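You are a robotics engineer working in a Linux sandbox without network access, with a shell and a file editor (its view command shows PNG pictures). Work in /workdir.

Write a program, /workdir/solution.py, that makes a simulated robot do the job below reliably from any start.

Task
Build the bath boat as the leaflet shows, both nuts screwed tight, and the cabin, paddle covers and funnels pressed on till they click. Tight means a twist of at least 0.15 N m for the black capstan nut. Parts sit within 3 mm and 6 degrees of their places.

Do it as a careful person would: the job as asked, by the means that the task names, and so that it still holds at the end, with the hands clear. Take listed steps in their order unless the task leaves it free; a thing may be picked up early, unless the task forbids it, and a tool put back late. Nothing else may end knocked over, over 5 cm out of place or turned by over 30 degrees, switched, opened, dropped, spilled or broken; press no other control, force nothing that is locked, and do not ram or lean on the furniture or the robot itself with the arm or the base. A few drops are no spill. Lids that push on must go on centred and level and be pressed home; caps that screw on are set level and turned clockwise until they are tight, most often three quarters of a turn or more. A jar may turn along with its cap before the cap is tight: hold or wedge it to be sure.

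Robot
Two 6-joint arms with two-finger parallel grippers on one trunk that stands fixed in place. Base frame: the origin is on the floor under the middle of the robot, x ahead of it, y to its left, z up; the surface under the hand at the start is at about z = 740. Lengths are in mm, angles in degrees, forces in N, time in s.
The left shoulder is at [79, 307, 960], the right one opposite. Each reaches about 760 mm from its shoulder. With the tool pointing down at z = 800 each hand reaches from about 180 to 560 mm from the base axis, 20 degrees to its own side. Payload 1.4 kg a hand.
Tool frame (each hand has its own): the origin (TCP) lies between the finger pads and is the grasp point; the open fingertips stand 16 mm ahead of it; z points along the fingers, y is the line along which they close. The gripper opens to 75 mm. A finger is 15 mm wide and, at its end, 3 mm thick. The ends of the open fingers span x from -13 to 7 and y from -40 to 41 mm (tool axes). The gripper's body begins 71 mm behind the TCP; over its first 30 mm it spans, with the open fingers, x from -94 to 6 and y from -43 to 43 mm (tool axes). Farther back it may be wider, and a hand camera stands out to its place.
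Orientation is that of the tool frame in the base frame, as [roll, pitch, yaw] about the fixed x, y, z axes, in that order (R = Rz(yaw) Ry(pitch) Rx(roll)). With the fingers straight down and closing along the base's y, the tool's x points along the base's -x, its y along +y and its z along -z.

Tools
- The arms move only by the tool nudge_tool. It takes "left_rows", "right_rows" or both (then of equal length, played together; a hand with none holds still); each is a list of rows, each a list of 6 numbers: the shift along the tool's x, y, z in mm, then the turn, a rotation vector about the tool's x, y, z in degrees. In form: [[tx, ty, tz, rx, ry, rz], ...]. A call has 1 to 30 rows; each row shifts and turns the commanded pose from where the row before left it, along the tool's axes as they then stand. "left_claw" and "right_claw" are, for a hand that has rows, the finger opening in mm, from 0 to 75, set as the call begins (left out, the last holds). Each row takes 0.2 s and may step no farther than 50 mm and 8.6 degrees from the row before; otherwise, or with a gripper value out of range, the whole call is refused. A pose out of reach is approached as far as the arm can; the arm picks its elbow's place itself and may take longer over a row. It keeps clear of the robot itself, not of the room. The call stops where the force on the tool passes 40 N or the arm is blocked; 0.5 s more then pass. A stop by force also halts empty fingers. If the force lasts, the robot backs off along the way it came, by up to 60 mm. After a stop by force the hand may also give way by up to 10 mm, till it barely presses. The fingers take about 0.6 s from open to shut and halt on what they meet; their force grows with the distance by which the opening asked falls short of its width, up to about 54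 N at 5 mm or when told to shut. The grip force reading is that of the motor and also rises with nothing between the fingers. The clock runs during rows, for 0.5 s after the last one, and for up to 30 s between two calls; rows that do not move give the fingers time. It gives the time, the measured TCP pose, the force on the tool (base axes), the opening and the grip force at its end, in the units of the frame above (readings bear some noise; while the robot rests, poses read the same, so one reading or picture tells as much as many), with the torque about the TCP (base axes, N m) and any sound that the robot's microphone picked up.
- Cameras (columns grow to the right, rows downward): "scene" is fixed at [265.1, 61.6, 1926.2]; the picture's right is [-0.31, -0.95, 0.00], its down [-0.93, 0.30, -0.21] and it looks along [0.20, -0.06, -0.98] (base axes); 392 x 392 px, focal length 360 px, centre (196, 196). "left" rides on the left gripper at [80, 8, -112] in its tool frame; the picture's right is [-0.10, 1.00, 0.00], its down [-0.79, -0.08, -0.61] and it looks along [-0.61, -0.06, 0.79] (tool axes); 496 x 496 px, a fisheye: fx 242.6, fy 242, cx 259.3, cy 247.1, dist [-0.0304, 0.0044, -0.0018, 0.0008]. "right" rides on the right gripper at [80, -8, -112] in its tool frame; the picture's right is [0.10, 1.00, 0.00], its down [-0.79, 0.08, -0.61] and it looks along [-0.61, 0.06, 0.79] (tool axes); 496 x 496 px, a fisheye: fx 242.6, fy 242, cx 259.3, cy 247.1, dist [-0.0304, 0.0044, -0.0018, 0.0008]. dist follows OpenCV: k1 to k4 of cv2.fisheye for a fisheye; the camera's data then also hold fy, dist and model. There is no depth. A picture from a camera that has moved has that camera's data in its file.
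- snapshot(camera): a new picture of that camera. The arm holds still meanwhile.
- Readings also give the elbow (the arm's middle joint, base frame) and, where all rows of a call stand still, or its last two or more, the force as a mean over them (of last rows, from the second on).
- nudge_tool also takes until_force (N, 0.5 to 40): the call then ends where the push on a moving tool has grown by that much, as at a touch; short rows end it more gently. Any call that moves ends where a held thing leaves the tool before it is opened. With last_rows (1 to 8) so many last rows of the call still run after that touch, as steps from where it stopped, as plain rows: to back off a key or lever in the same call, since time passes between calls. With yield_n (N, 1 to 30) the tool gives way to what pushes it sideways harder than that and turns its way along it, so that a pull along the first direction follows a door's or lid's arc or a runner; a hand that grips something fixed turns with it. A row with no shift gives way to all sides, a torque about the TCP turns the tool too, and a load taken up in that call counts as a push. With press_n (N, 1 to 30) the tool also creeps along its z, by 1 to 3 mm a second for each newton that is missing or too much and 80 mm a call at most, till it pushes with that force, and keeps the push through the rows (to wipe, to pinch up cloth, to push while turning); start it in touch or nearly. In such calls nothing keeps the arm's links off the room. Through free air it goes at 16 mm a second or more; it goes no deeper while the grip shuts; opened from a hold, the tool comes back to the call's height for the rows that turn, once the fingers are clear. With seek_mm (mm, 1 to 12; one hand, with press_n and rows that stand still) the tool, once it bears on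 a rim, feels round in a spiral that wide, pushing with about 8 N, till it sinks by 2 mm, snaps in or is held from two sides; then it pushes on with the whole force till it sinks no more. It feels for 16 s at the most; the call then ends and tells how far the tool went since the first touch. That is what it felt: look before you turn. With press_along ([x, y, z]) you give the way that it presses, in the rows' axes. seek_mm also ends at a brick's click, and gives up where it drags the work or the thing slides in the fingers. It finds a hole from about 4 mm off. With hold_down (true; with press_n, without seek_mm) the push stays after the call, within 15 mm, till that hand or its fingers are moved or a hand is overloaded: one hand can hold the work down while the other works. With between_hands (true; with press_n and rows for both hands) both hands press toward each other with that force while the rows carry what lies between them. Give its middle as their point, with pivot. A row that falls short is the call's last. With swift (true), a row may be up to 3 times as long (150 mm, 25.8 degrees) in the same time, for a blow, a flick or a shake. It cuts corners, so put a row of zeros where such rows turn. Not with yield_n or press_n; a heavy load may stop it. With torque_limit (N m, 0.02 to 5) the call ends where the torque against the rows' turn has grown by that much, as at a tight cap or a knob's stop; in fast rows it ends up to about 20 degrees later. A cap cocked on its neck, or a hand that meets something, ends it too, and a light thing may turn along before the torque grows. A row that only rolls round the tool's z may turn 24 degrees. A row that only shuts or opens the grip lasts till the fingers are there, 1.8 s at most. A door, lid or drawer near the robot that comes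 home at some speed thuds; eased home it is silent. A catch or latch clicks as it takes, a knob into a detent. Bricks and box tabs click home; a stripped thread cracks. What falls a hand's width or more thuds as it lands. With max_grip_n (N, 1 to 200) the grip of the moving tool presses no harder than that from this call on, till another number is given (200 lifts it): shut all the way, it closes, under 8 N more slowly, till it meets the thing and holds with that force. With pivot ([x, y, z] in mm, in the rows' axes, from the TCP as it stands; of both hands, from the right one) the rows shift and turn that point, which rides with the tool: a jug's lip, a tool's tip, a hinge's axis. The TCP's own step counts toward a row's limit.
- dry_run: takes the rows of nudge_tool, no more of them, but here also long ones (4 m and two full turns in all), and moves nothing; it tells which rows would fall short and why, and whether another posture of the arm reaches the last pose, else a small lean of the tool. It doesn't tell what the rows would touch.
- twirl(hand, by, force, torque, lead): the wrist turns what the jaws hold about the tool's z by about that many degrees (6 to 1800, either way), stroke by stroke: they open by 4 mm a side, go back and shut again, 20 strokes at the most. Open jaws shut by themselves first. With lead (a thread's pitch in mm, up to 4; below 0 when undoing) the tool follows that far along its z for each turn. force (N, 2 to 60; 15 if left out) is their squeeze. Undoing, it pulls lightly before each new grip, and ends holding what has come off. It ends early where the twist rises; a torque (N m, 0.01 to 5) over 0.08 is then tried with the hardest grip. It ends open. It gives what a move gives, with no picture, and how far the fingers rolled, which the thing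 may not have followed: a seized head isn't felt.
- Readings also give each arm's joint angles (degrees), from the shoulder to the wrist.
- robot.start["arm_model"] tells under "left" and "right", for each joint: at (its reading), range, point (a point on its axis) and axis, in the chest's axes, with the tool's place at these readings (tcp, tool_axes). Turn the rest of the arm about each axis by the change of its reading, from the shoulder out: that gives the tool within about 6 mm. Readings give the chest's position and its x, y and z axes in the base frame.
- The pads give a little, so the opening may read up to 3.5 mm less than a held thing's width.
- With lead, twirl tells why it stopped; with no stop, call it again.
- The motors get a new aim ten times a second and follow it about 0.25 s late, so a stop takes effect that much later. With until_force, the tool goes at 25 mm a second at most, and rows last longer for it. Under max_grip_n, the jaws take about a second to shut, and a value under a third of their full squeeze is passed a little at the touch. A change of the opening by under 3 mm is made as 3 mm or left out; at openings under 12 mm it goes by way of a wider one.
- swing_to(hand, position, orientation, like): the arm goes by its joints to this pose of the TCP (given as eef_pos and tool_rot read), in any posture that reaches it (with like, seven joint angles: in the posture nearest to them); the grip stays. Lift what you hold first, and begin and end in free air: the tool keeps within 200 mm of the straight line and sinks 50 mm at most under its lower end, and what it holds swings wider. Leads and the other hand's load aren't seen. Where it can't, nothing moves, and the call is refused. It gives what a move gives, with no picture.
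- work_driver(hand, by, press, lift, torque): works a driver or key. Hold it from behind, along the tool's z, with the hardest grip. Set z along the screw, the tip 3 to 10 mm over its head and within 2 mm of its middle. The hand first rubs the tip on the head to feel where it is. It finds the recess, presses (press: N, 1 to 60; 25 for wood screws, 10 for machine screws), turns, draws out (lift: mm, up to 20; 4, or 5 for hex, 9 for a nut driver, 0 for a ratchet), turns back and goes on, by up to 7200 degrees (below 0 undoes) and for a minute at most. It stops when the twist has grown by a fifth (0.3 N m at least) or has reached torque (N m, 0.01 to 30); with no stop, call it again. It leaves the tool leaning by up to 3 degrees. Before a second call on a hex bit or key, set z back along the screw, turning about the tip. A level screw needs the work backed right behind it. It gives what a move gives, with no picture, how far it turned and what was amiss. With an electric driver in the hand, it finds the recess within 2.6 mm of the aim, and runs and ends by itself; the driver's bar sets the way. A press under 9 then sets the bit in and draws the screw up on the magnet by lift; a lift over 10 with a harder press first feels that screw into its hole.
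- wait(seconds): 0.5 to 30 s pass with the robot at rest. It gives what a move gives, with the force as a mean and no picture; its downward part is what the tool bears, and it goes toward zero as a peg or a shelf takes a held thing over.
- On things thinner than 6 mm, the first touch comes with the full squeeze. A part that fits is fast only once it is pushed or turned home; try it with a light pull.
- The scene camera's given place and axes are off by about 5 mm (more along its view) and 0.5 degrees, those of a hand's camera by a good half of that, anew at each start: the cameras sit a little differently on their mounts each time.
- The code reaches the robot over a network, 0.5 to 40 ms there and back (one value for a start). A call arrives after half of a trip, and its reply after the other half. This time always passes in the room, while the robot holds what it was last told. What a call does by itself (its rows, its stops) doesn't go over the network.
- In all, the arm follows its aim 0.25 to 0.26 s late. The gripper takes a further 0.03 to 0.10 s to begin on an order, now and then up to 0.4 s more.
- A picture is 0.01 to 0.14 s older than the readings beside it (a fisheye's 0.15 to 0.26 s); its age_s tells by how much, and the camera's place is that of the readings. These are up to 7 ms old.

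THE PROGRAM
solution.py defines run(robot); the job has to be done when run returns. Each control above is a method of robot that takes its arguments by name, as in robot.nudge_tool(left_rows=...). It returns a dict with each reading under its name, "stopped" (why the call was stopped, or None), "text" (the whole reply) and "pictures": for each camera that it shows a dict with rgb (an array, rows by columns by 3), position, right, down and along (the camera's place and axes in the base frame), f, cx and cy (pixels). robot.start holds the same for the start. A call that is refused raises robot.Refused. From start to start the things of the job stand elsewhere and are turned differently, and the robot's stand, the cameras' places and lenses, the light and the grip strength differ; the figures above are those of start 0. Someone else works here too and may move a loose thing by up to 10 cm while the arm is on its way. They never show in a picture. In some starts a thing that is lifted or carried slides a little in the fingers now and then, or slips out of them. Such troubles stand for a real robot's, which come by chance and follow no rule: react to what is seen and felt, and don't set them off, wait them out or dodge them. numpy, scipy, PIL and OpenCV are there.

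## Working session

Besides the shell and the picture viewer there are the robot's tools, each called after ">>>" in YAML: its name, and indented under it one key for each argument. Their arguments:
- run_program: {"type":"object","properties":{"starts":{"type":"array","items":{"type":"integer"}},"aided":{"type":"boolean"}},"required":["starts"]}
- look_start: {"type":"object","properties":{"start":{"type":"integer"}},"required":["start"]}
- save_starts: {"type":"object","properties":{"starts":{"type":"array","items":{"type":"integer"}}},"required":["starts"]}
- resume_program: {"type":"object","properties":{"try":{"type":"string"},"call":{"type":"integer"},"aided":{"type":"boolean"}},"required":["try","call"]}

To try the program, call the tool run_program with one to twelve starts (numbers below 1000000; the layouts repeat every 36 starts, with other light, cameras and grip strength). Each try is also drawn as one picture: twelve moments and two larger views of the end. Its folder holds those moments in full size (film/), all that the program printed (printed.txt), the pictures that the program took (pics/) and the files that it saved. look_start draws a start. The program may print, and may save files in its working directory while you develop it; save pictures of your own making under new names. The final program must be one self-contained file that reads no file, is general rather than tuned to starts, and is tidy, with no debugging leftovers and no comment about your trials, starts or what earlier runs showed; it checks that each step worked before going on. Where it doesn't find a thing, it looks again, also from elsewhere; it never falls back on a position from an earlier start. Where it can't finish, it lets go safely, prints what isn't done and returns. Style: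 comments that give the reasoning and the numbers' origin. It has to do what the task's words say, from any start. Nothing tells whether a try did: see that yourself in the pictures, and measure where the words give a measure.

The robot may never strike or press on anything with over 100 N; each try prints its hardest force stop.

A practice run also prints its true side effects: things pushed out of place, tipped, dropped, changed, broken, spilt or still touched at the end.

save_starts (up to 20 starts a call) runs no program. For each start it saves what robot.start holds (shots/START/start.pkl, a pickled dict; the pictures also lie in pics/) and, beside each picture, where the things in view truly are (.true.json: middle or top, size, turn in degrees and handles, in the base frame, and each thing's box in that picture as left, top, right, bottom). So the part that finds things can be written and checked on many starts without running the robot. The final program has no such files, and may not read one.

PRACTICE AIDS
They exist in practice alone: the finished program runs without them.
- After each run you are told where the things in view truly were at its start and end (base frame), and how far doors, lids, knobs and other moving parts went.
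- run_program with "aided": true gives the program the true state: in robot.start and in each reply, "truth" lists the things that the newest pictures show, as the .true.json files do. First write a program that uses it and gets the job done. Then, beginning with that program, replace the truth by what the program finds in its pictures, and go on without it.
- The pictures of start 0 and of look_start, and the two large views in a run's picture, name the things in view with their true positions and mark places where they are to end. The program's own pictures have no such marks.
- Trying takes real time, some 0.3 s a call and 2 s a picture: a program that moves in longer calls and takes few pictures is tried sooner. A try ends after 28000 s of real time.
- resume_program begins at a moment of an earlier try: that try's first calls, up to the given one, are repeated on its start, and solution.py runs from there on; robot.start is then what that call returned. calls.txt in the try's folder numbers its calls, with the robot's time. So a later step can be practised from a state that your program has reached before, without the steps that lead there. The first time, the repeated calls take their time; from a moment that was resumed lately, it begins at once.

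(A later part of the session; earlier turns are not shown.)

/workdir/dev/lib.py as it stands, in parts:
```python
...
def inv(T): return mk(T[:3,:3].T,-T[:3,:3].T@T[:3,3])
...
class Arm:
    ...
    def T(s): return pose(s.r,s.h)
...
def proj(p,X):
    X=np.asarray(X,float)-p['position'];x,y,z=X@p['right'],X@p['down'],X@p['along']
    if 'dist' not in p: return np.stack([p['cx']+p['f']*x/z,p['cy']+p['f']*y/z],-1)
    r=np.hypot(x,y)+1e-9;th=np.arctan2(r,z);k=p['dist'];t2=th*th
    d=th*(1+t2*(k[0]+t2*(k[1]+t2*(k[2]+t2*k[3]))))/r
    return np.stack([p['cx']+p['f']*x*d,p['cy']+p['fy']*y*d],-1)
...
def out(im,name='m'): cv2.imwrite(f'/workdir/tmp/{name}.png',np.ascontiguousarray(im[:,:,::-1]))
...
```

View /workdir/tmp/m.png

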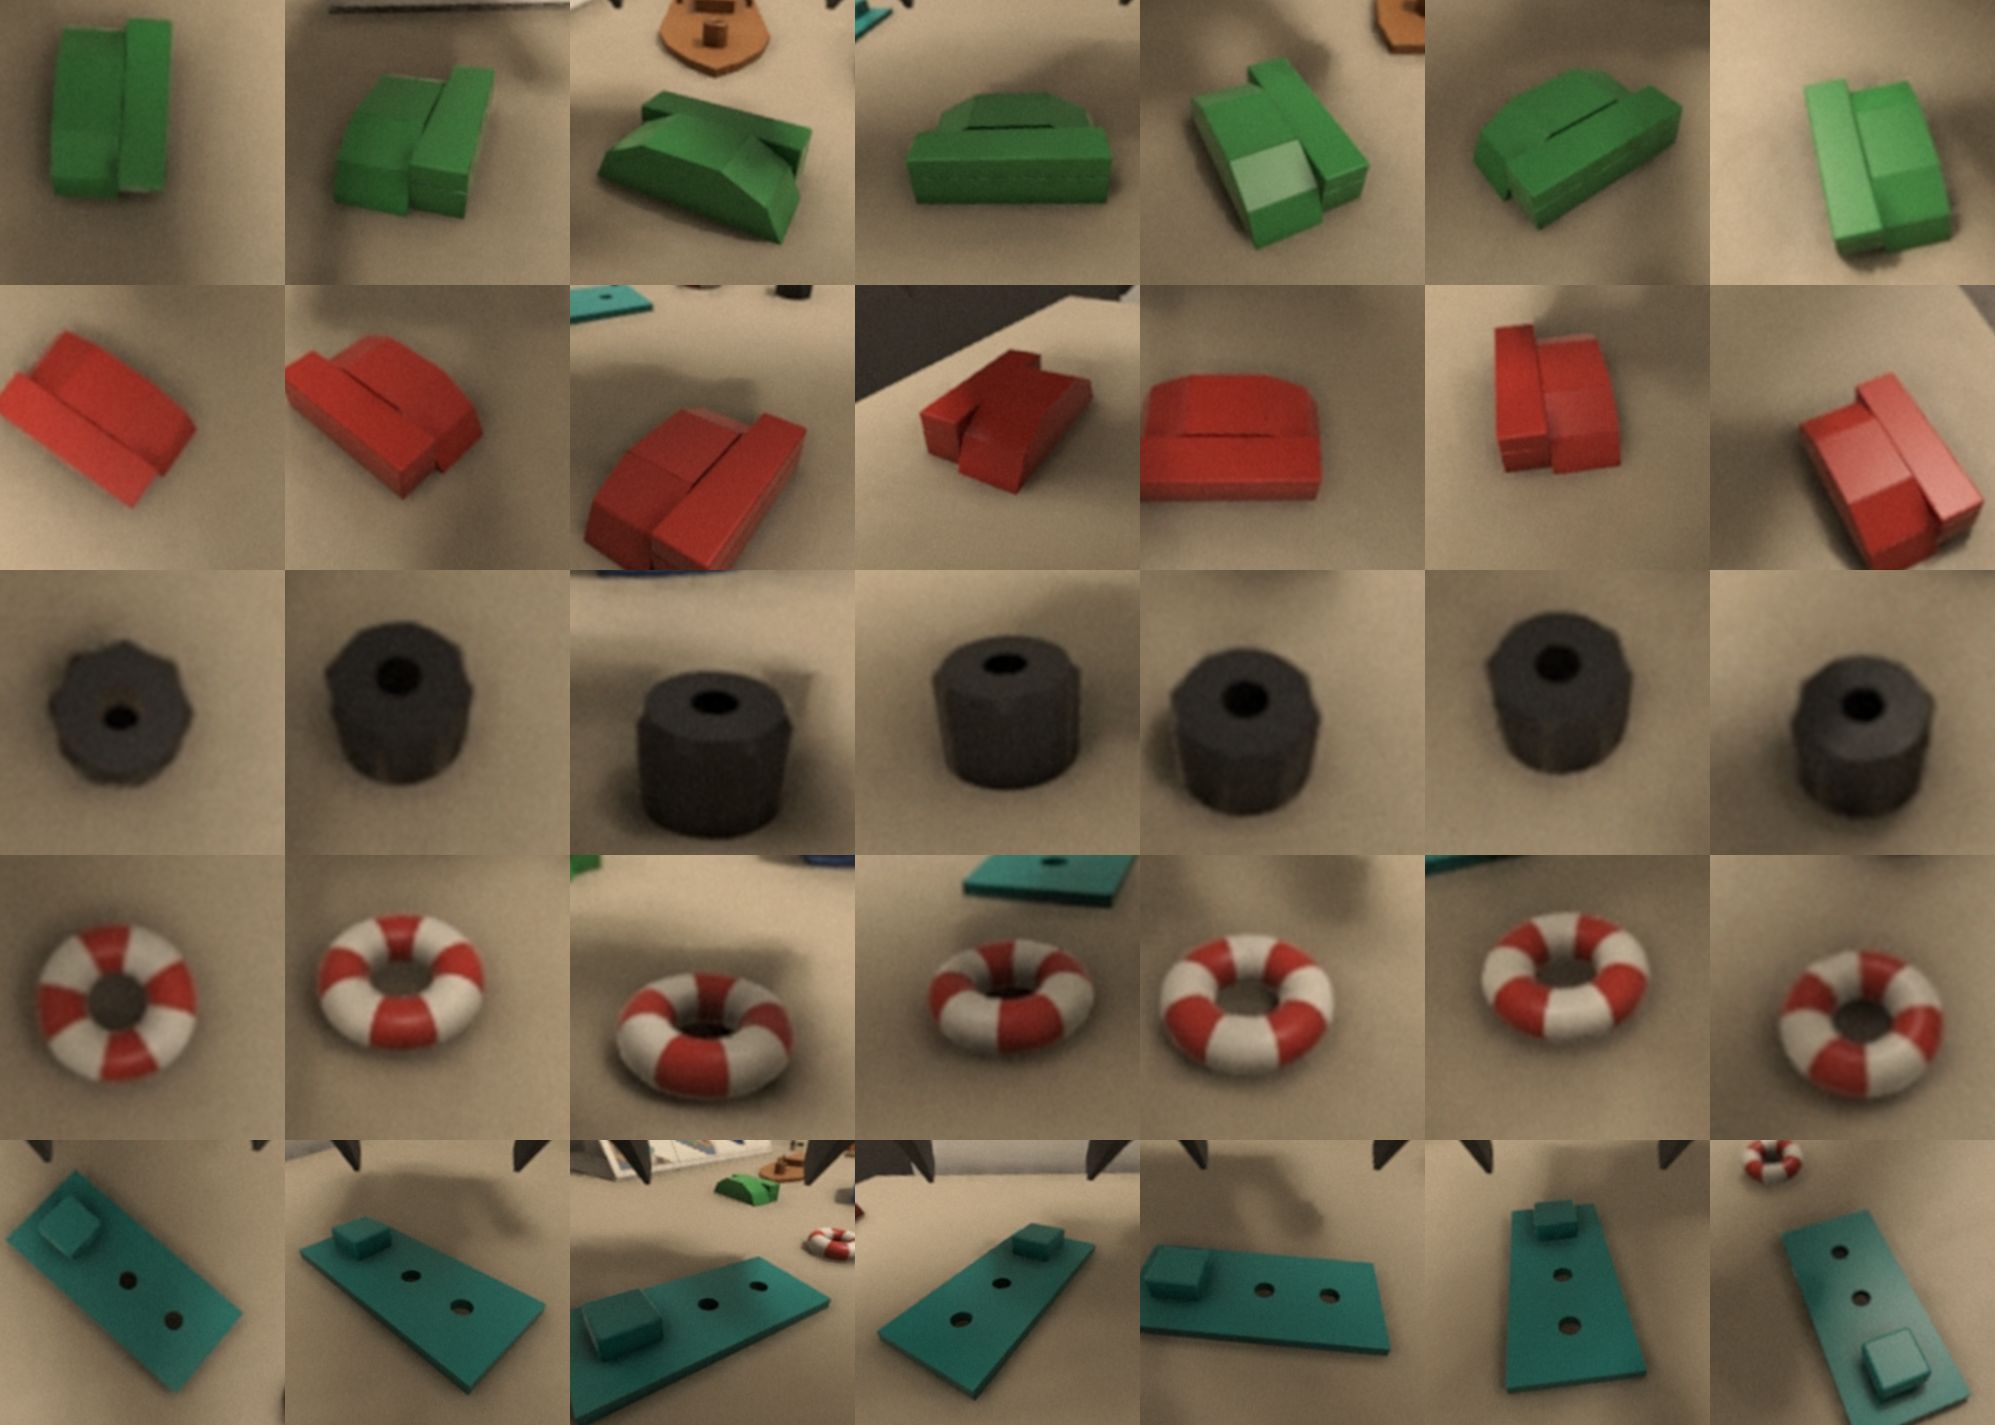

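View /workdir/tmp/m2.png

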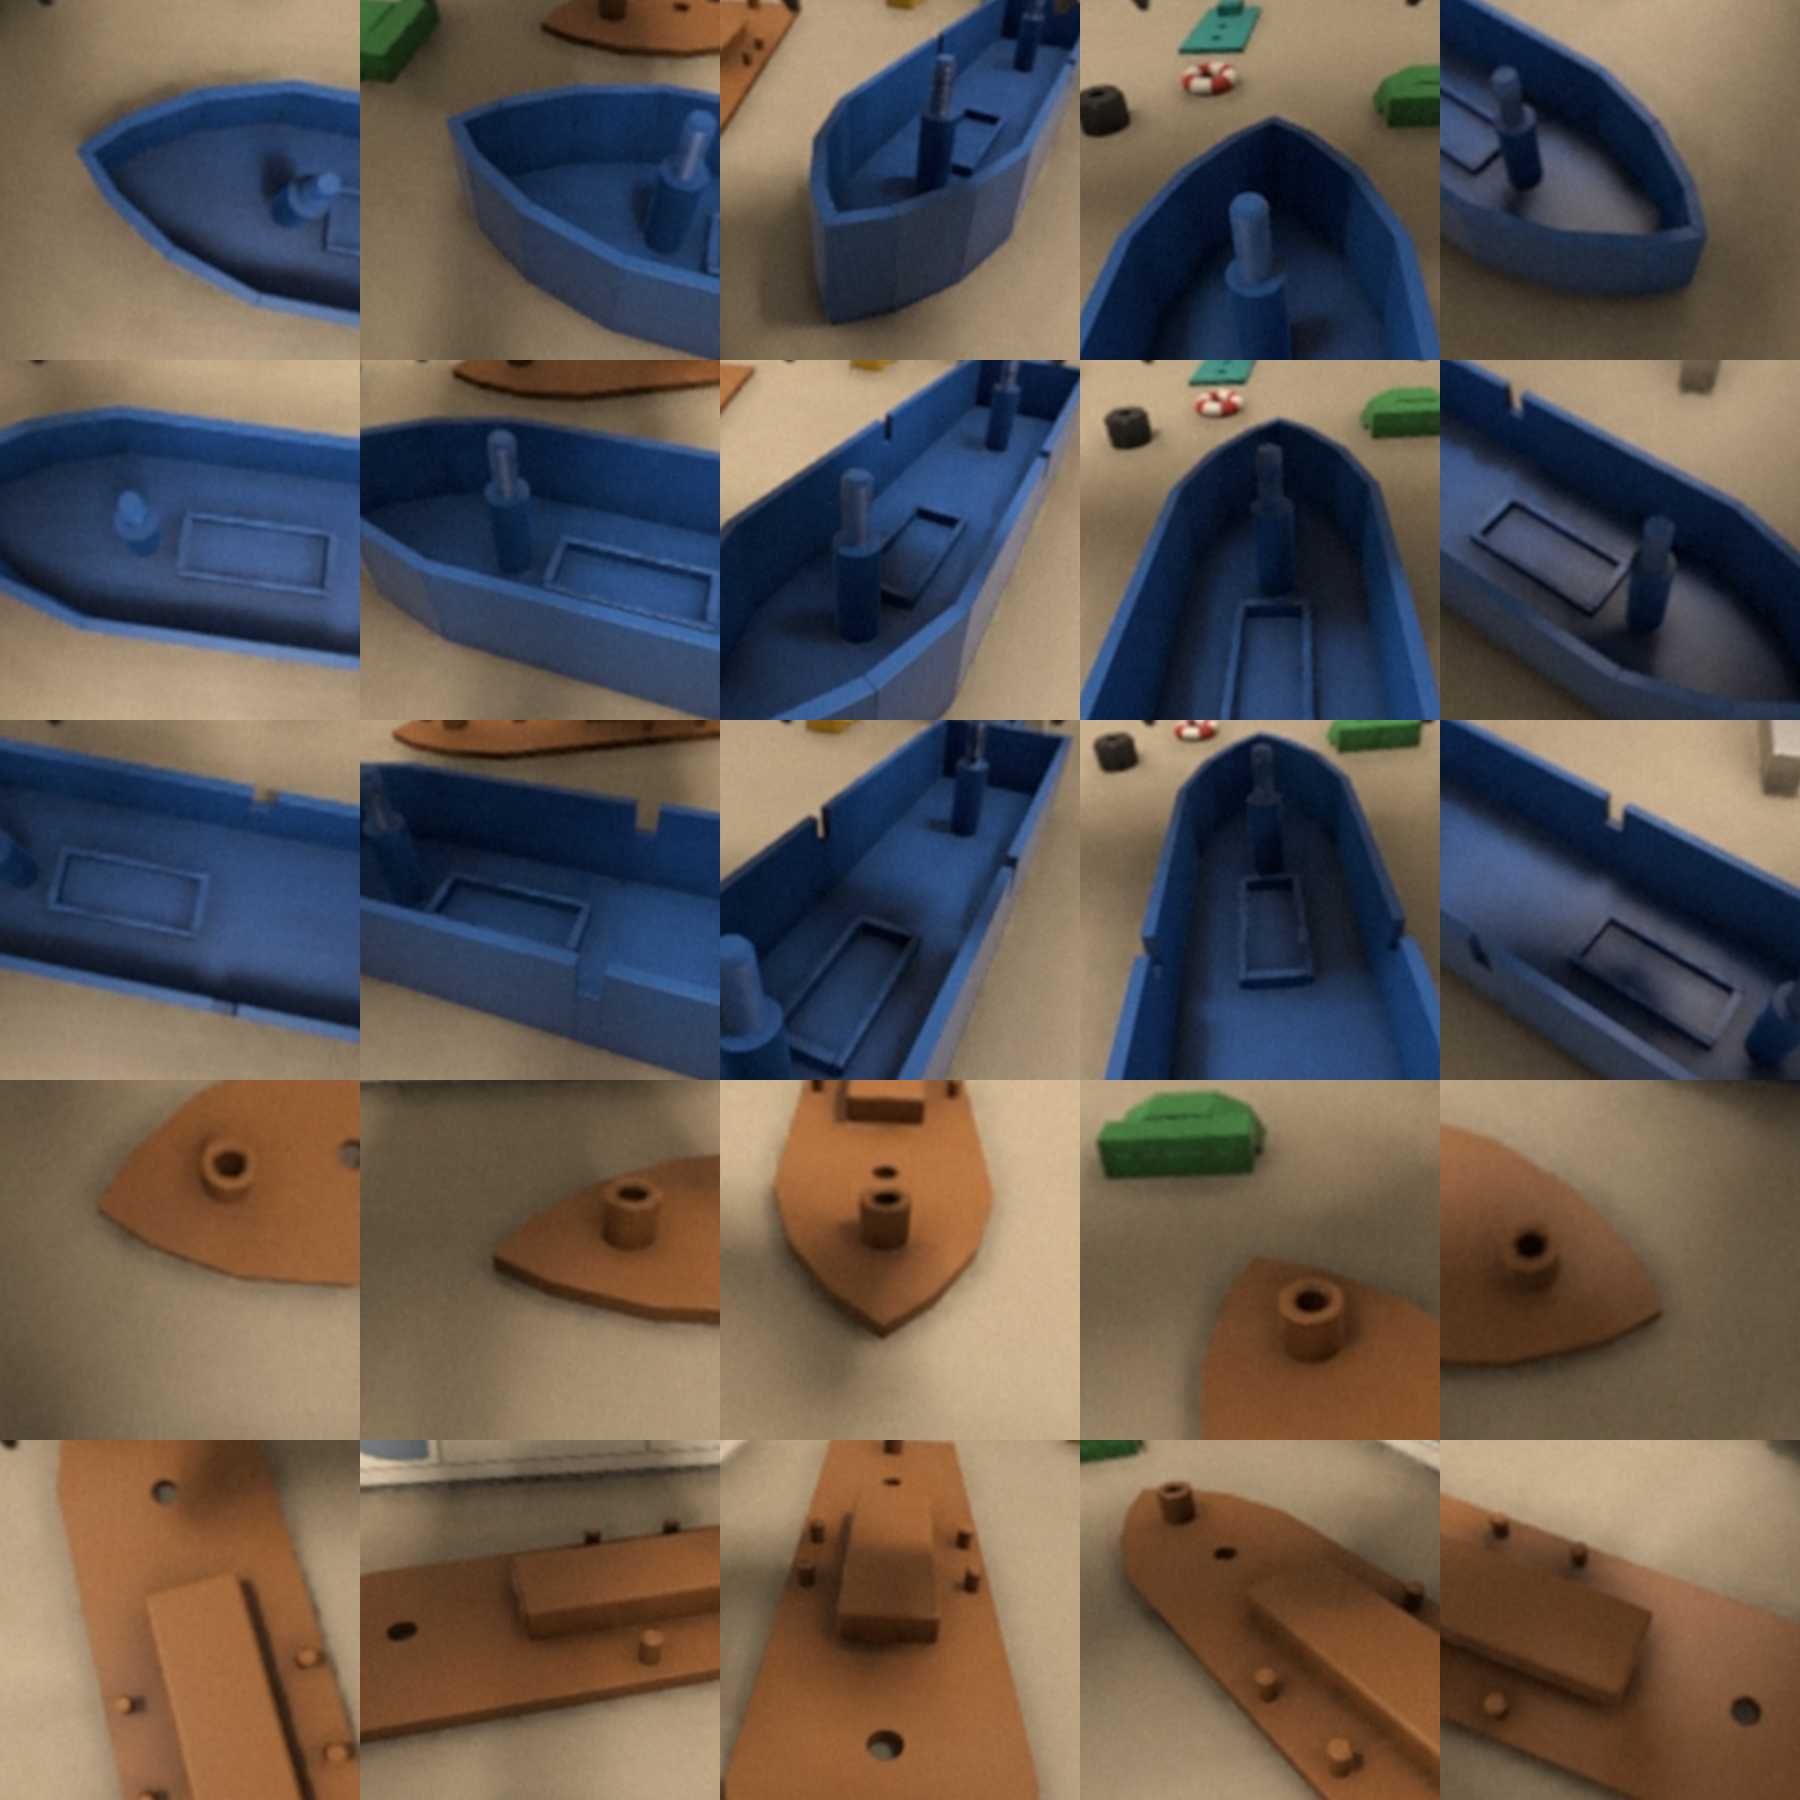

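```bash
cd /workdir
python3 - <<'E'
import sys;sys.path.insert(0,'/workdir/dev')
from lib import *
log,pics=pickle.load(open(f'/workdir/runs/007_start3/left.pkl','rb'))
p=[p for p in pics if p['tag']=='hull70'][0]
log,pics=pickle.load(open(f'/workdir/runs/006_start2/right.pkl','rb'))
p2=[p for p in pics if p['tag']=='funnel399'][0]
out(np.hstack([cv2.resize(x['rgb'],None,fx=1.8,fy=1.8,interpolation=cv2.INTER_CUBIC) for x in (p,p2)]))
for x in (p,p2): print({k:x[k] for k in ('f','fy','cx','cy','dist')}, (inv(x['T'])@np.r_[x['position'],1])[:3], x['T'][:3,:3].T@x['along'],x['T'][:3,:3].T@x['right'])
u,v=proj(p2,p2['target']).astype(int);print(u,v)
print(p2['rgb'][v,u-45:u+20].T)
E
```

```text
{'f': 242.6, 'fy': 242.0, 'cx': 259.3, 'cy': 247.1, 'dist': array([-0.03,  0.  , -0.  ,  0.  ])} [  80.56    8.57 -111.27] [-0.61 -0.06  0.79] [-0.1  1.  -0. ]
{'f': 242.6, 'fy': 242.0, 'cx': 259.3, 'cy': 247.1, 'dist': array([-0.03,  0.  , -0.  ,  0.  ])} [  79.84   -7.45 -111.94] [-0.61  0.06  0.79] [ 0.1  1.  -0. ]
272 87
[[163 162 161 158 155 153 146 137 129 121 106  96 105 139 162 171 177 184 190 196 199 203 205 209 210 211 215 216 217 218 220 222 222 221 223 222 220 218 216
  215 213 210 207 202 196 187 179 162 134 114 114 116 119 123 129 134 138 141 142 146 149 151 151 151 153]
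 [144 144 142 138 135 133 127 118 112 104  88  78  83 108 124 129 133 138 143 148 150 153 155 159 160 160 162 164 165 166 168 169 170 169 171 170 168 165 163
  162 160 159 157 153 148 142 137 128 107  95  98 101 104 107 112 116 119 122 123 127 130 132 132 133 135]
 [119 119 117 114 111 110 105  98  92  86  71  56  50  58  55  43  36  34  34  35  34  34  35  36  35  35  37  38  39  40  43  46  48  48  48  46  43  38  35
   34  32  32  32  31  32  36  47  60  63  68  79  83  85  88  92  96  98 101 101 104 107 108 108 108 110]]
```

View /workdir/tmp/m.png

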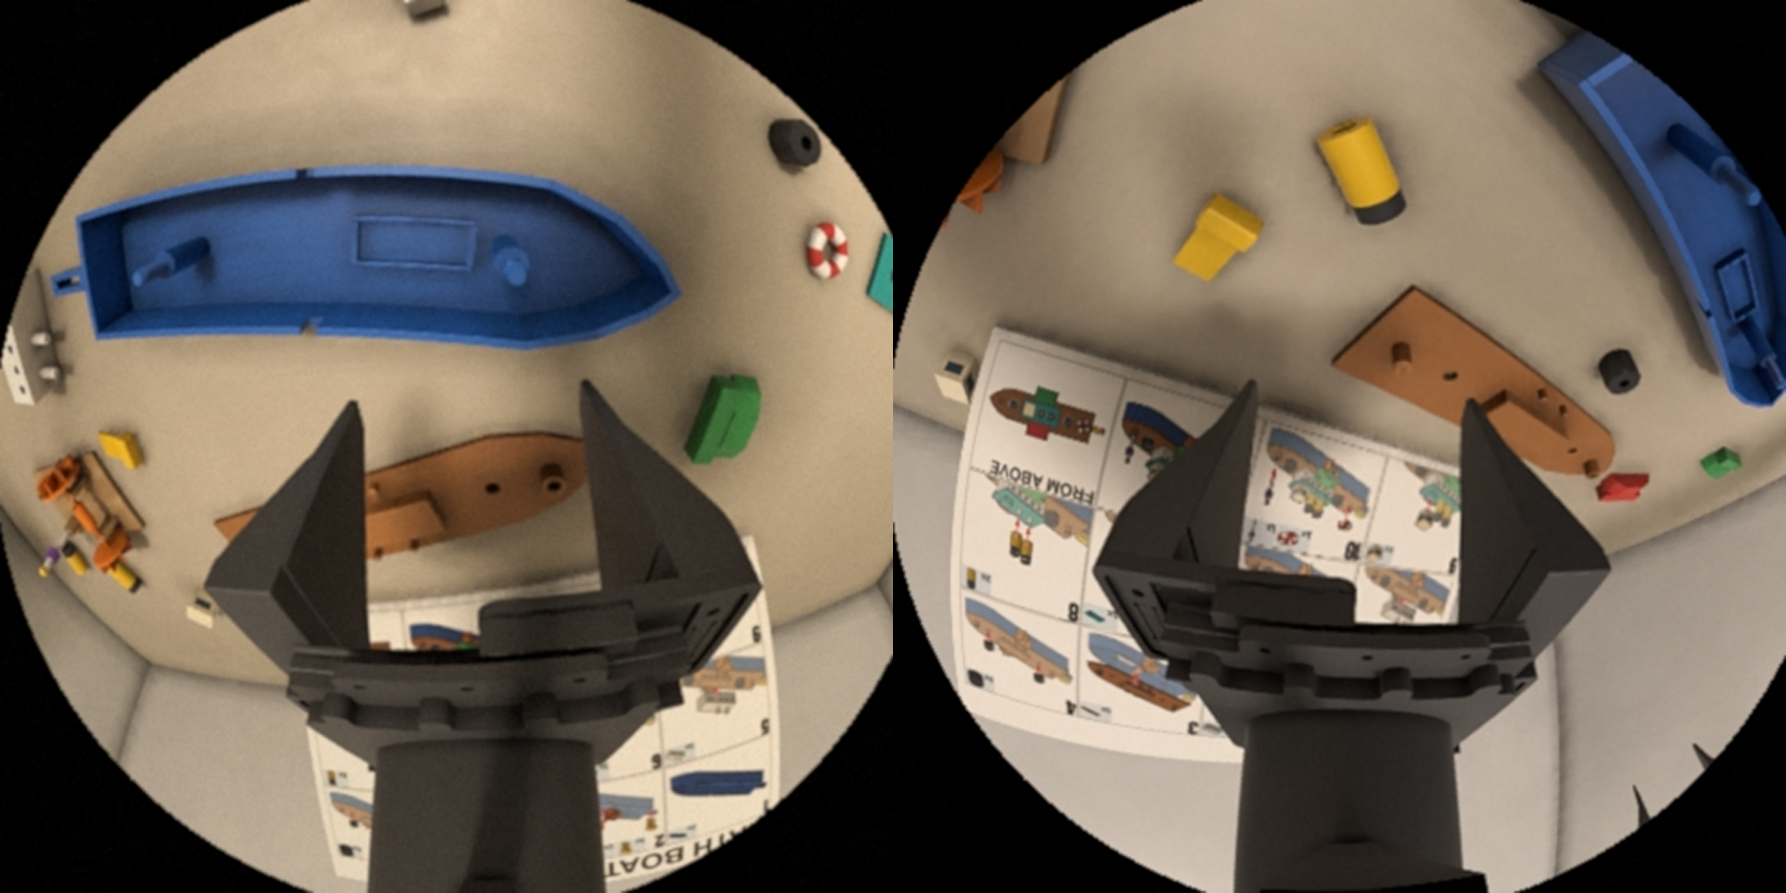

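```bash
cd /workdir; mkdir -p src; cat > src/a_geometry.py <<'E'
import cv2
import numpy as np
from scipy.spatial.transform import Rotation

# ------------------------------------------------------------------ geometry
# Poses are 4 x 4 matrices in mm. A twist is (shift in mm, rotation vector in degrees).

RAD = np.pi / 180
UP = np.array([0.0, 0.0, 1.0])


def unit(v):
    v = np.asarray(v, float)
    return v / (np.linalg.norm(v, axis=-1, keepdims=True) + 1e-12)


def rot(vector):
    return cv2.Rodrigues(np.asarray(vector, float) * RAD)[0]


def rotvec(R):
    return Rotation.from_matrix(R[:3, :3]).as_rotvec(degrees=True)


def frame(R=None, p=(0, 0, 0)):
    T = np.eye(4)
    if R is not None:
        T[:3, :3] = R[:3, :3]
    T[:3, 3] = p
    return T


def shift(x=0.0, y=0.0, z=0.0):
    return frame(None, (x, y, z))


def turn(x=0.0, y=0.0, z=0.0):
    return frame(rot((x, y, z)))


def inv(T):
    return frame(T[:3, :3].T, -T[:3, :3].T @ T[:3, 3])


def apply(T, points):
    return np.asarray(points, float) @ T[:3, :3].T + T[:3, 3]


def twisted(T, twist):
    """T, shifted and turned about its own origin along the outer frame's axes."""
    return frame(rot(twist[3:]) @ T[:3, :3], T[:3, 3] + twist[:3])


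def twist_to(A, B):
    return np.r_[B[:3, 3] - A[:3, 3], rotvec(B[:3, :3] @ A[:3, :3].T)]


def raised(T, height):
    return shift(z=height) @ T


def heading(v):
    return np.degrees(np.arctan2(v[1], v[0]))


def wrap(angle):
    return (angle + 180) % 360 - 180


def angle_between(a, b):
    return np.degrees(np.arccos(np.clip(unit(a) @ unit(b), -1, 1)))


def cross(a, b):
    return np.stack([a[..., 1] * b[..., 2] - a[..., 2] * b[..., 1], a[..., 2] * b[..., 0] - a[..., 0] * b[..., 2],
                     a[..., 0] * b[..., 1] - a[..., 1] * b[..., 0]], -1)


# -------------------------------------------------------------------- shapes

(TABLE, BLUE, BROWN, ORANGE, YELLOW, TEAL, GREEN, RED, PURPLE, WHITE, CREAM, STEEL, BLACK, WOOD, PANE,
 STRIPED, HAND) = range(17)
UNKNOWN = -1


class Shape:
    """A union of convex solids. A hole cuts the solids that were added before it.

    Besides the solids (for ray casting) it holds points along its sharp edges and
    along the axes of its round parts, from which the outline in a picture follows.
    """

    def __init__(self, spacing=1.0):
        self.spacing = spacing
        self.solids, self.edges, self.tubes, self.corners = [], [], [], []

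    def _along(self, a, b):
        n = max(1, int(round(np.linalg.norm(b - a) / self.spacing)))
        return np.c_[a + np.outer((np.arange(n) + 0.5) / n, b - a), np.tile(unit(b - a), (n, 1))]

    def loft(self, low, high, colour, T=np.eye(4)):
        """The convex solid between two polygons with matching corners."""
        low, high = apply(T, low), apply(T, high)
        middle = np.r_[low, high].mean(0)
        n = len(low)
        faces = [low[:3], high[:3]] + [(low[i - 1], low[i], (high[i - 1] + high[i]) / 2) for i in range(n)]
        planes = []
        for a, b, c in faces:
            normal = unit(np.cross(b - a, c - a))
            normal = normal * np.sign(normal @ (a - middle))
            planes.append(np.r_[normal, normal @ a])
        self.solids.append((np.array(planes), None, colour))
        for i in range(n):
            self.edges += [self._along(low[i - 1], low[i]), self._along(high[i - 1], high[i]),
                           self._along(low[i], high[i])]
        if colour is not None:
            self.corners += [low, high]
        return self

    def prism(self, outline, z0, z1, colour, T=np.eye(4)):
        return self.loft([(x, y, z0) for x, y in outline], [(x, y, z1) for x, y in outline], colour, T)

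    def box(self, x0, x1, y0, y1, z0, z1, colour, T=np.eye(4)):
        return self.prism([(x0, y0), (x1, y0), (x1, y1), (x0, y1)], z0, z1, colour, T)

    def cylinder(self, x, y, radius, z0, z1, colour, T=np.eye(4), outlined=True):
        a, b = apply(T, [(x, y, z0), (x, y, z1)])
        axis = unit(b - a)
        self.solids.append((np.array([np.r_[axis, axis @ b], np.r_[-axis, -axis @ a]]), np.r_[a, axis, radius], colour))
        n = max(12, int(round(2 * np.pi * radius / self.spacing)))
        phi = (np.arange(n) + 0.5) * 2 * np.pi / n
        out = np.c_[np.cos(phi), np.sin(phi), 0 * phi] @ T[:3, :3].T
        if outlined:
            self.edges += [np.c_[end + radius * out, np.cross(axis, out)] for end in (a, b)]
        if colour is not None:
            self.corners += [end + radius * out[::max(1, n // 12)] for end in (a, b)]
            if outlined:
                line = self._along(a, b)
                self.tubes.append(np.c_[line, np.full(len(line), radius)])
        return self

    def torus(self, radius, thickness, z, colour):
        for angle in range(0, 360, 20):
            self.cylinder(radius, 0, thickness - 0.15, -2.6, 2.6, colour, shift(z=z) @ turn(z=angle) @ turn(x=90), False)
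        phi = np.linspace(0, 2 * np.pi, 90, endpoint=False)
        self.tubes.append(np.c_[radius * np.cos(phi), radius * np.sin(phi), 0 * phi + z,
                                -np.sin(phi), np.cos(phi), 0 * phi, 0 * phi + thickness])
        return self

    def finish(self, prune=True):
        self.planes = np.vstack([s[0] for s in self.solids])
        self.first = np.cumsum([0] + [len(s[0]) for s in self.solids[:-1]])
        self.round = [i for i, s in enumerate(self.solids) if s[1] is not None]
        self.axes = np.array([self.solids[i][1] for i in self.round]).reshape(-1, 7)
        self.colours = np.array([UNKNOWN if s[2] is None else s[2] for s in self.solids])
        self.holes = np.flatnonzero(self.colours == UNKNOWN)
        self.corners = np.vstack(self.corners)
        self.low, self.high = self.corners.min(0), self.corners.max(0)
        self.middle = (self.low + self.high) / 2
        self.radius = np.linalg.norm(self.corners - self.middle, axis=1).max()
        self.tubes = np.vstack(self.tubes) if self.tubes else np.zeros((0, 7))
        self.edges = np.vstack(self.edges) if self.edges else np.zeros((0, 6))
        # Probe round each edge: it is real unless the material there is absent, solid or flat.
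        tangent = self.edges[:, 3:]
        u = unit(cross(tangent, np.array([[0.31, 0.53, 0.79]])))
        v = cross(tangent, u)
        ring = np.array([self.material(self.edges[:, :3] + 0.2 * (np.cos(a) * u + np.sin(a) * v))
                         for a in np.arange(16) * np.pi / 8])
        filled = (ring != UNKNOWN).sum(0)
        painted = (np.where(ring == UNKNOWN, 99, ring).min(0) != ring.max(0)) & (filled > 0)
        real = (filled > 0) & (filled < 16) & ((filled != 8) | painted)
        self.concave = (filled > 8) & ~painted
        if prune:
            self.edges, self.concave = self.edges[real], self.concave[real]
        self.real = real
        return self

    def material(self, points):
        """The colour at each point, UNKNOWN outside."""
        inside = np.maximum.reduceat(points @ self.planes[:, :3].T - self.planes[:, 3], self.first, axis=1) < 0
        for i, (*a, radius) in zip(self.round, self.axes):
            inside[:, i] &= np.linalg.norm(cross(points - a[:3], np.array([a[3:]])), axis=1) < radius
        last = inside.shape[1] - 1 - np.argmax(inside[:, ::-1], axis=1)
        return np.where(inside.any(1), self.colours[last], UNKNOWN)

    def cast(self, origin, rays):
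        """Distance to the first surface along each unit ray, and the colour there."""
        slope = rays @ self.planes[:, :3].T
        slope[np.abs(slope) < 1e-9] = 1e-9
        t = (self.planes[:, 3] - self.planes[:, :3] @ origin) / slope
        near = np.maximum.reduceat(np.where(slope < 0, t, 0), self.first, axis=1)
        far = np.minimum.reduceat(np.where(slope > 0, t, np.inf), self.first, axis=1)
        if self.round:
            axis = self.axes[:, 3:6]
            offset = origin - self.axes[:, :3]
            offset = offset - axis * (offset * axis).sum(1, keepdims=True)
            a, b = 1 - (rays @ axis.T) ** 2 + 1e-9, rays @ offset.T
            disc = b * b - a * ((offset ** 2).sum(1) - self.axes[:, 6] ** 2)
            root = np.sqrt(np.maximum(disc, 0))
            near[:, self.round] = np.maximum(near[:, self.round], (-b - root) / a)
            far[:, self.round] = np.where(disc > 0, np.minimum(far[:, self.round], (-b + root) / a), -1)
        hit = near.copy()
        for h in list(self.holes) * (2 if len(self.holes) > 1 else 1):
            part = hit[:, :h]
            np.copyto(part, far[:, h:h + 1], where=(part >= near[:, h:h + 1] - 1e-6) & (part < far[:, h:h + 1]))
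        hit[hit >= far] = np.inf
        hit[:, self.holes] = np.inf
        which = hit.argmin(1)
        distance = hit[np.arange(len(rays)), which]
        return distance, np.where(np.isfinite(distance), self.colours[which], UNKNOWN)

    def outline(self, eye, stride=1):
        """Candidate edge points and tangents as seen from eye: sharp edges and the limbs of round parts."""
        centre, tangent, radius = self.tubes[::stride, :3], self.tubes[::stride, 3:6], self.tubes[::stride, 6:]
        to_eye = eye - centre
        to_eye = to_eye - tangent * (to_eye * tangent).sum(1, keepdims=True)
        lean = np.minimum(radius / (np.linalg.norm(to_eye, axis=1, keepdims=True) + 1e-9), 1)
        to_eye = unit(to_eye)
        side = cross(tangent, to_eye) * np.sqrt(1 - lean ** 2)
        limbs = [centre + radius * (lean * to_eye + sign * side) for sign in (1, -1)]
        return (np.vstack([self.edges[::stride, :3]] + limbs), np.vstack([self.edges[::stride, 3:], tangent, tangent]),
                np.r_[self.concave[::stride], np.zeros(2 * len(centre), bool)])


def cast_scene(bodies, rays):
    """Ray casting from the camera's origin into bodies, a list of (shape, pose in the camera's frame)."""
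    distance, colour, owner = np.full(len(rays), np.inf), np.full(len(rays), UNKNOWN), np.full(len(rays), -1)
    for k, (shape, T) in enumerate(bodies):
        middle = apply(T, shape.middle)
        close = np.flatnonzero(middle @ middle - np.maximum(rays @ middle, 0) ** 2 < (shape.radius + 1) ** 2)
        if len(close):
            d, c = shape.cast(-T[:3, :3].T @ T[:3, 3], rays[close] @ T[:3, :3])
            nearer = d < distance[close]
            i = close[nearer]
            distance[i], colour[i], owner[i] = d[nearer], c[nearer], k
    return distance, colour, owner
E
cat > dev/shapes_param.py <<'E'
# parametric shapes for measuring
import sys;sys.path.insert(0,'/workdir/src')
from a_geometry import *
def mirror(h): return h+[(x,-y) for x,y in h[::-1] if y!=0]
def inset(poly,d):
    P=np.array(poly,float);n=len(P);c=P.mean(0);L=[]
    for i in range(n):
        t=unit(P[i]-P[i-1]);m=np.array([t[1],-t[0]]);m*=np.sign(m@(P[i]-c));L.append((m,m@P[i]-d))
    return [tuple(np.linalg.solve([L[i][0],L[(i+1)%n][0]],[L[i][1],L[(i+1)%n][1]])) for i in range(n)]
def plan(p): return mirror([(-150,p['w']),(p['x1'],p['w']),(p['x2'],p['y2']),(p['x3'],p['y3']),(150,0)])
def hull(p):
    s=Shape(1.5);o=plan(p);H=p['H']
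    s.prism(o,0,H,BLUE).box(p['bx'],-149,-p['bw'],p['bw'],p['bz'],p['bt'],BLUE).prism(inset(o,p['wall']),p['floor'],H+1,None)
    s.box(p['sx0'],p['sx1'],-p['sw'],p['sw'],10,50,None).box(p['n0'],p['n1'],-40,40,p['nz'],50,None)
    s.box(p['c0']-p['cw'],p['c1']+p['cw'],-p['cy']-p['cw'],p['cy']+p['cw'],1,p['cz'],BLUE).box(p['c0'],p['c1'],-p['cy'],p['cy'],p['floor'],20,None)
    for x in (p['p0'],p['p1']): s.cylinder(x,0,p['pr'],1,p['pz'],BLUE).cylinder(x,0,p['tr'],30,p['tz'],BLUE)
    return s
def deck(p):
    s=Shape(1.5);t=p['t'];s.prism(plan(p),0,t,BROWN).box(p['b0'],p['b1'],-p['bw'],p['bw'],1,p['bz'],BROWN)
    s.cylinder(p['rx'],0,p['rr'],1,p['rz'],BROWN).cylinder(p['mx'],0,p['mr'],1,p['mz'],BROWN).cylinder(p['mx'],0,p['mi'],4,30,None)
    for x in (p['g0'],p['g1']):
        for y in(-p['gy'],p['gy']): s.cylinder(x,y,p['gr'],1,p['gz'],BROWN)
    for x in (p['p0'],p['p1']): s.cylinder(x,0,p['hr'],0,t,None)
    return s
def roof(p):
    s=Shape();s.box(-53,53,-p['w'],p['w'],0,p['t'],TEAL).box(p['b0'],p['b1'],-p['bw'],p['bw'],1,p['bz'],TEAL)
    for x in (p['p0'],p['p1']): s.cylinder(x,0,p['hr'],0,p['t'],None)
    return s
def cabin(p):
    s=Shape();w=p['w'];s.box(-47,47,-w,w,0,p['H'],WHITE).box(-47+p['wall'],47-p['wall'],-w+p['wall'],w-p['wall'],0,33,None)
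    for x in (p['p0'],p['p1']): s.cylinder(x,0,p['pr'],35,p['pz'],WHITE)
    for i in range(-2,3):
        for a in (90,-90): s.cylinder(0,0,p['wr'],w-1,w+0.1,PANE,shift(p['wx']+i*p['wd'],0,p['wz'])@turn(x=a))
    return s
def cover(p,col=GREEN):
    s=Shape();s.box(-p['l'],p['l'],p['y0'],p['y1'],0,p['H'],col)
    s.prism([(-31,0),(-p['a1'],p['z1']),(-p['a2'],p['z2']),(p['a2'],p['z2']),(p['a1'],p['z1']),(31,0)],18.25,-p['y0'],col,turn(x=90))
    return s
def nut(p): return Shape().cylinder(0,0,p['r'],0,19,BLACK).cylinder(0,0,p['h'],0,19,None)
def ring(p): return Shape().torus(17.5-p['t'],p['t'],p['t'],STRIPED)
def funnel(p): return Shape().cylinder(0,0,p['r'],0,p['b'],YELLOW).cylinder(0,0,p['r'],p['b'],42,BLACK).cylinder(0,0,p['h'],0,42,None)
def bar(p): return Shape().box(-25,25,-p['w'],p['w'],0,p['H'],STEEL)
def rudder(p): return Shape().box(-p['bl'],p['bl'],-p['bw'],p['bw'],0,p['z']+1,YELLOW).box(-p['l'],p['l'],-p['w'],p['w'],p['z'],47,YELLOW)
def wheelhouse(p):
    s=Shape();w=p['w'];s.box(-w,w,-w,w,0,p['z']+1,CREAM).box(-15.5,15.5,-15.5,15.5,p['z'],p['H'],CREAM)
    for a in range(4): s.box(w-1,w+0.1,-p['pw'],p['pw'],p['p0'],p['p1'],PANE,turn(z=90*a))
    return s
def mast(p):
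    return Shape().cylinder(0,0,p['r'],p['zb'],p['z2'],WHITE).cylinder(0,0,8,p['z0'],p['z1'],PURPLE).cylinder(0,0,p['kr'],p['z2'],p['z3'],YELLOW,outlined=False)
def wheels(p):
    s=Shape();T=turn(x=90);s.cylinder(0,0,p['ar'],-41,41,ORANGE,T).cylinder(0,0,p['hr'],-p['hl'],p['hl'],ORANGE,T)
    for a in(90,-90): s.cylinder(0,0,24,p['d0'],p['d1'],ORANGE,turn(x=a))
    return s
PAR=dict(
 hull=dict(w=37,x1=85,x2=115,y2=28,x3=137,y3=14,H=38,wall=4,floor=4,bx=-184,bw=6,bz=24,bt=38,sx0=-179,sx1=-155,sw=2.5,n0=-14,n1=-6,nz=28,c0=15,c1=67,cy=10,cw=2.5,cz=10,p0=-90,p1=84,pr=7,pz=38,tr=4,tz=60),
 deck=dict(w=37,x1=85,x2=115,y2=28,x3=137,y3=14,t=4,b0=-42,b1=42,bw=15,bz=16,rx=-125,rr=5,rz=20,mx=118,mr=7.5,mz=21,mi=4.3,g0=-28,g1=8,gy=29,gr=3,gz=12,p0=-90,p1=84,hr=4.5),
 roof=dict(w=24,t=4,b0=19,b1=41,bw=11,bz=16,p0=-30,p1=-3,hr=4.5),
 cabin=dict(w=19.5,H=36,wall=3,p0=-30,p1=-3,pr=3.7,pz=53,wr=4,wx=0,wd=17,wz=25),
 cover=dict(l=30,y0=4,y1=18.25,H=14,a1=24,z1=11,a2=10,z2=18),
 nut=dict(r=12.3,h=4),ring=dict(t=5),funnel=dict(r=10.5,b=33,h=4.2),bar=dict(w=9,H=20),
 rudder=dict(bl=11,bw=2,z=35,l=14,w=7),wheelhouse=dict(w=14,z=25,H=28,pw=9,p0=13,p1=21),
 mast=dict(r=3.7,zb=14,z0=43,z1=55,z2=70,z3=77,kr=5),wheels=dict(ar=3.5,hr=7,hl=13,d0=39,d1=42))
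E
python3 - <<'E'
import sys;sys.path.insert(0,'/workdir/dev')
from lib import *
# colour statistics: table colour over starts
for s in range(0,20,2):
    d=pickle.load(open(f'/workdir/shots/{s}/start.pkl','rb'))
    o=[]
    for c in ('scene','left','right'):
        p=d['pictures'][c];g=np.mgrid[300:600:10,-400:400:10].reshape(2,-1).T;uv=proj(p,np.c_[g,np.full(len(g),740)]).astype(int)
        ok=(uv.min(1)>0)&(uv.max(1)<p['rgb'].shape[0]);v=p['rgb'][uv[ok,1],uv[ok,0]].astype(float);v=v[v.min(1)>70];m=np.median(v,0)
        o.append((m,round(m[0]/m[1],3),round(m[2]/m[1],3),p['f']))
    print(s,*[f'{a} {b} {c} f={f}' for a,b,c,f in o])
E
```

```text
0 [209. 179. 151.] 1.168 0.844 f=360.5 [213. 186. 156.] 1.145 0.839 f=242.6 [205. 182. 152.] 1.126 0.835 f=242.6
2 [149. 133. 111.] 1.12 0.835 f=186.0 [139. 125. 103.] 1.112 0.824 f=242.6 [150. 131. 109.] 1.145 0.832 f=242.6
4 [182. 158. 130.] 1.152 0.823 f=338.2 [163.  141.  117.5] 1.156 0.833 f=242.6 [163. 148. 125.] 1.101 0.845 f=242.6
6 [160. 140. 111.] 1.143 0.793 f=405.2 [154. 135. 111.] 1.141 0.822 f=242.6 [177. 153. 123.] 1.157 0.804 f=242.6
8 [159. 144. 117.] 1.104 0.812 f=399.4 [201. 180. 149.] 1.117 0.828 f=242.6 [193. 170. 142.] 1.135 0.835 f=242.6
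10 [177. 157. 125.] 1.127 0.796 f=423.7 [156. 136. 109.] 1.147 0.801 f=242.6 [183. 157. 123.] 1.166 0.783 f=242.6
12 [155. 134. 107.] 1.157 0.799 f=196.6 [147. 131. 107.] 1.122 0.817 f=242.6 [182. 157. 126.] 1.159 0.803 f=242.6
14 [154. 138. 109.] 1.116 0.79 f=385.8 [157. 140. 109.] 1.121 0.779 f=242.6 [160. 143. 113.] 1.119 0.79 f=242.6
16 [218. 185. 154.] 1.178 0.832 f=447.4 [203. 174. 144.] 1.167 0.828 f=242.6 [219.5 187.  152. ] 1.174 0.813 f=242.6
18 [149. 138. 127.] 1.08 0.92 f=363.9 [134. 119. 106.] 1.126 0.891 f=242.6 [148. 131. 114.] 1.13 0.87 f=242.6
```

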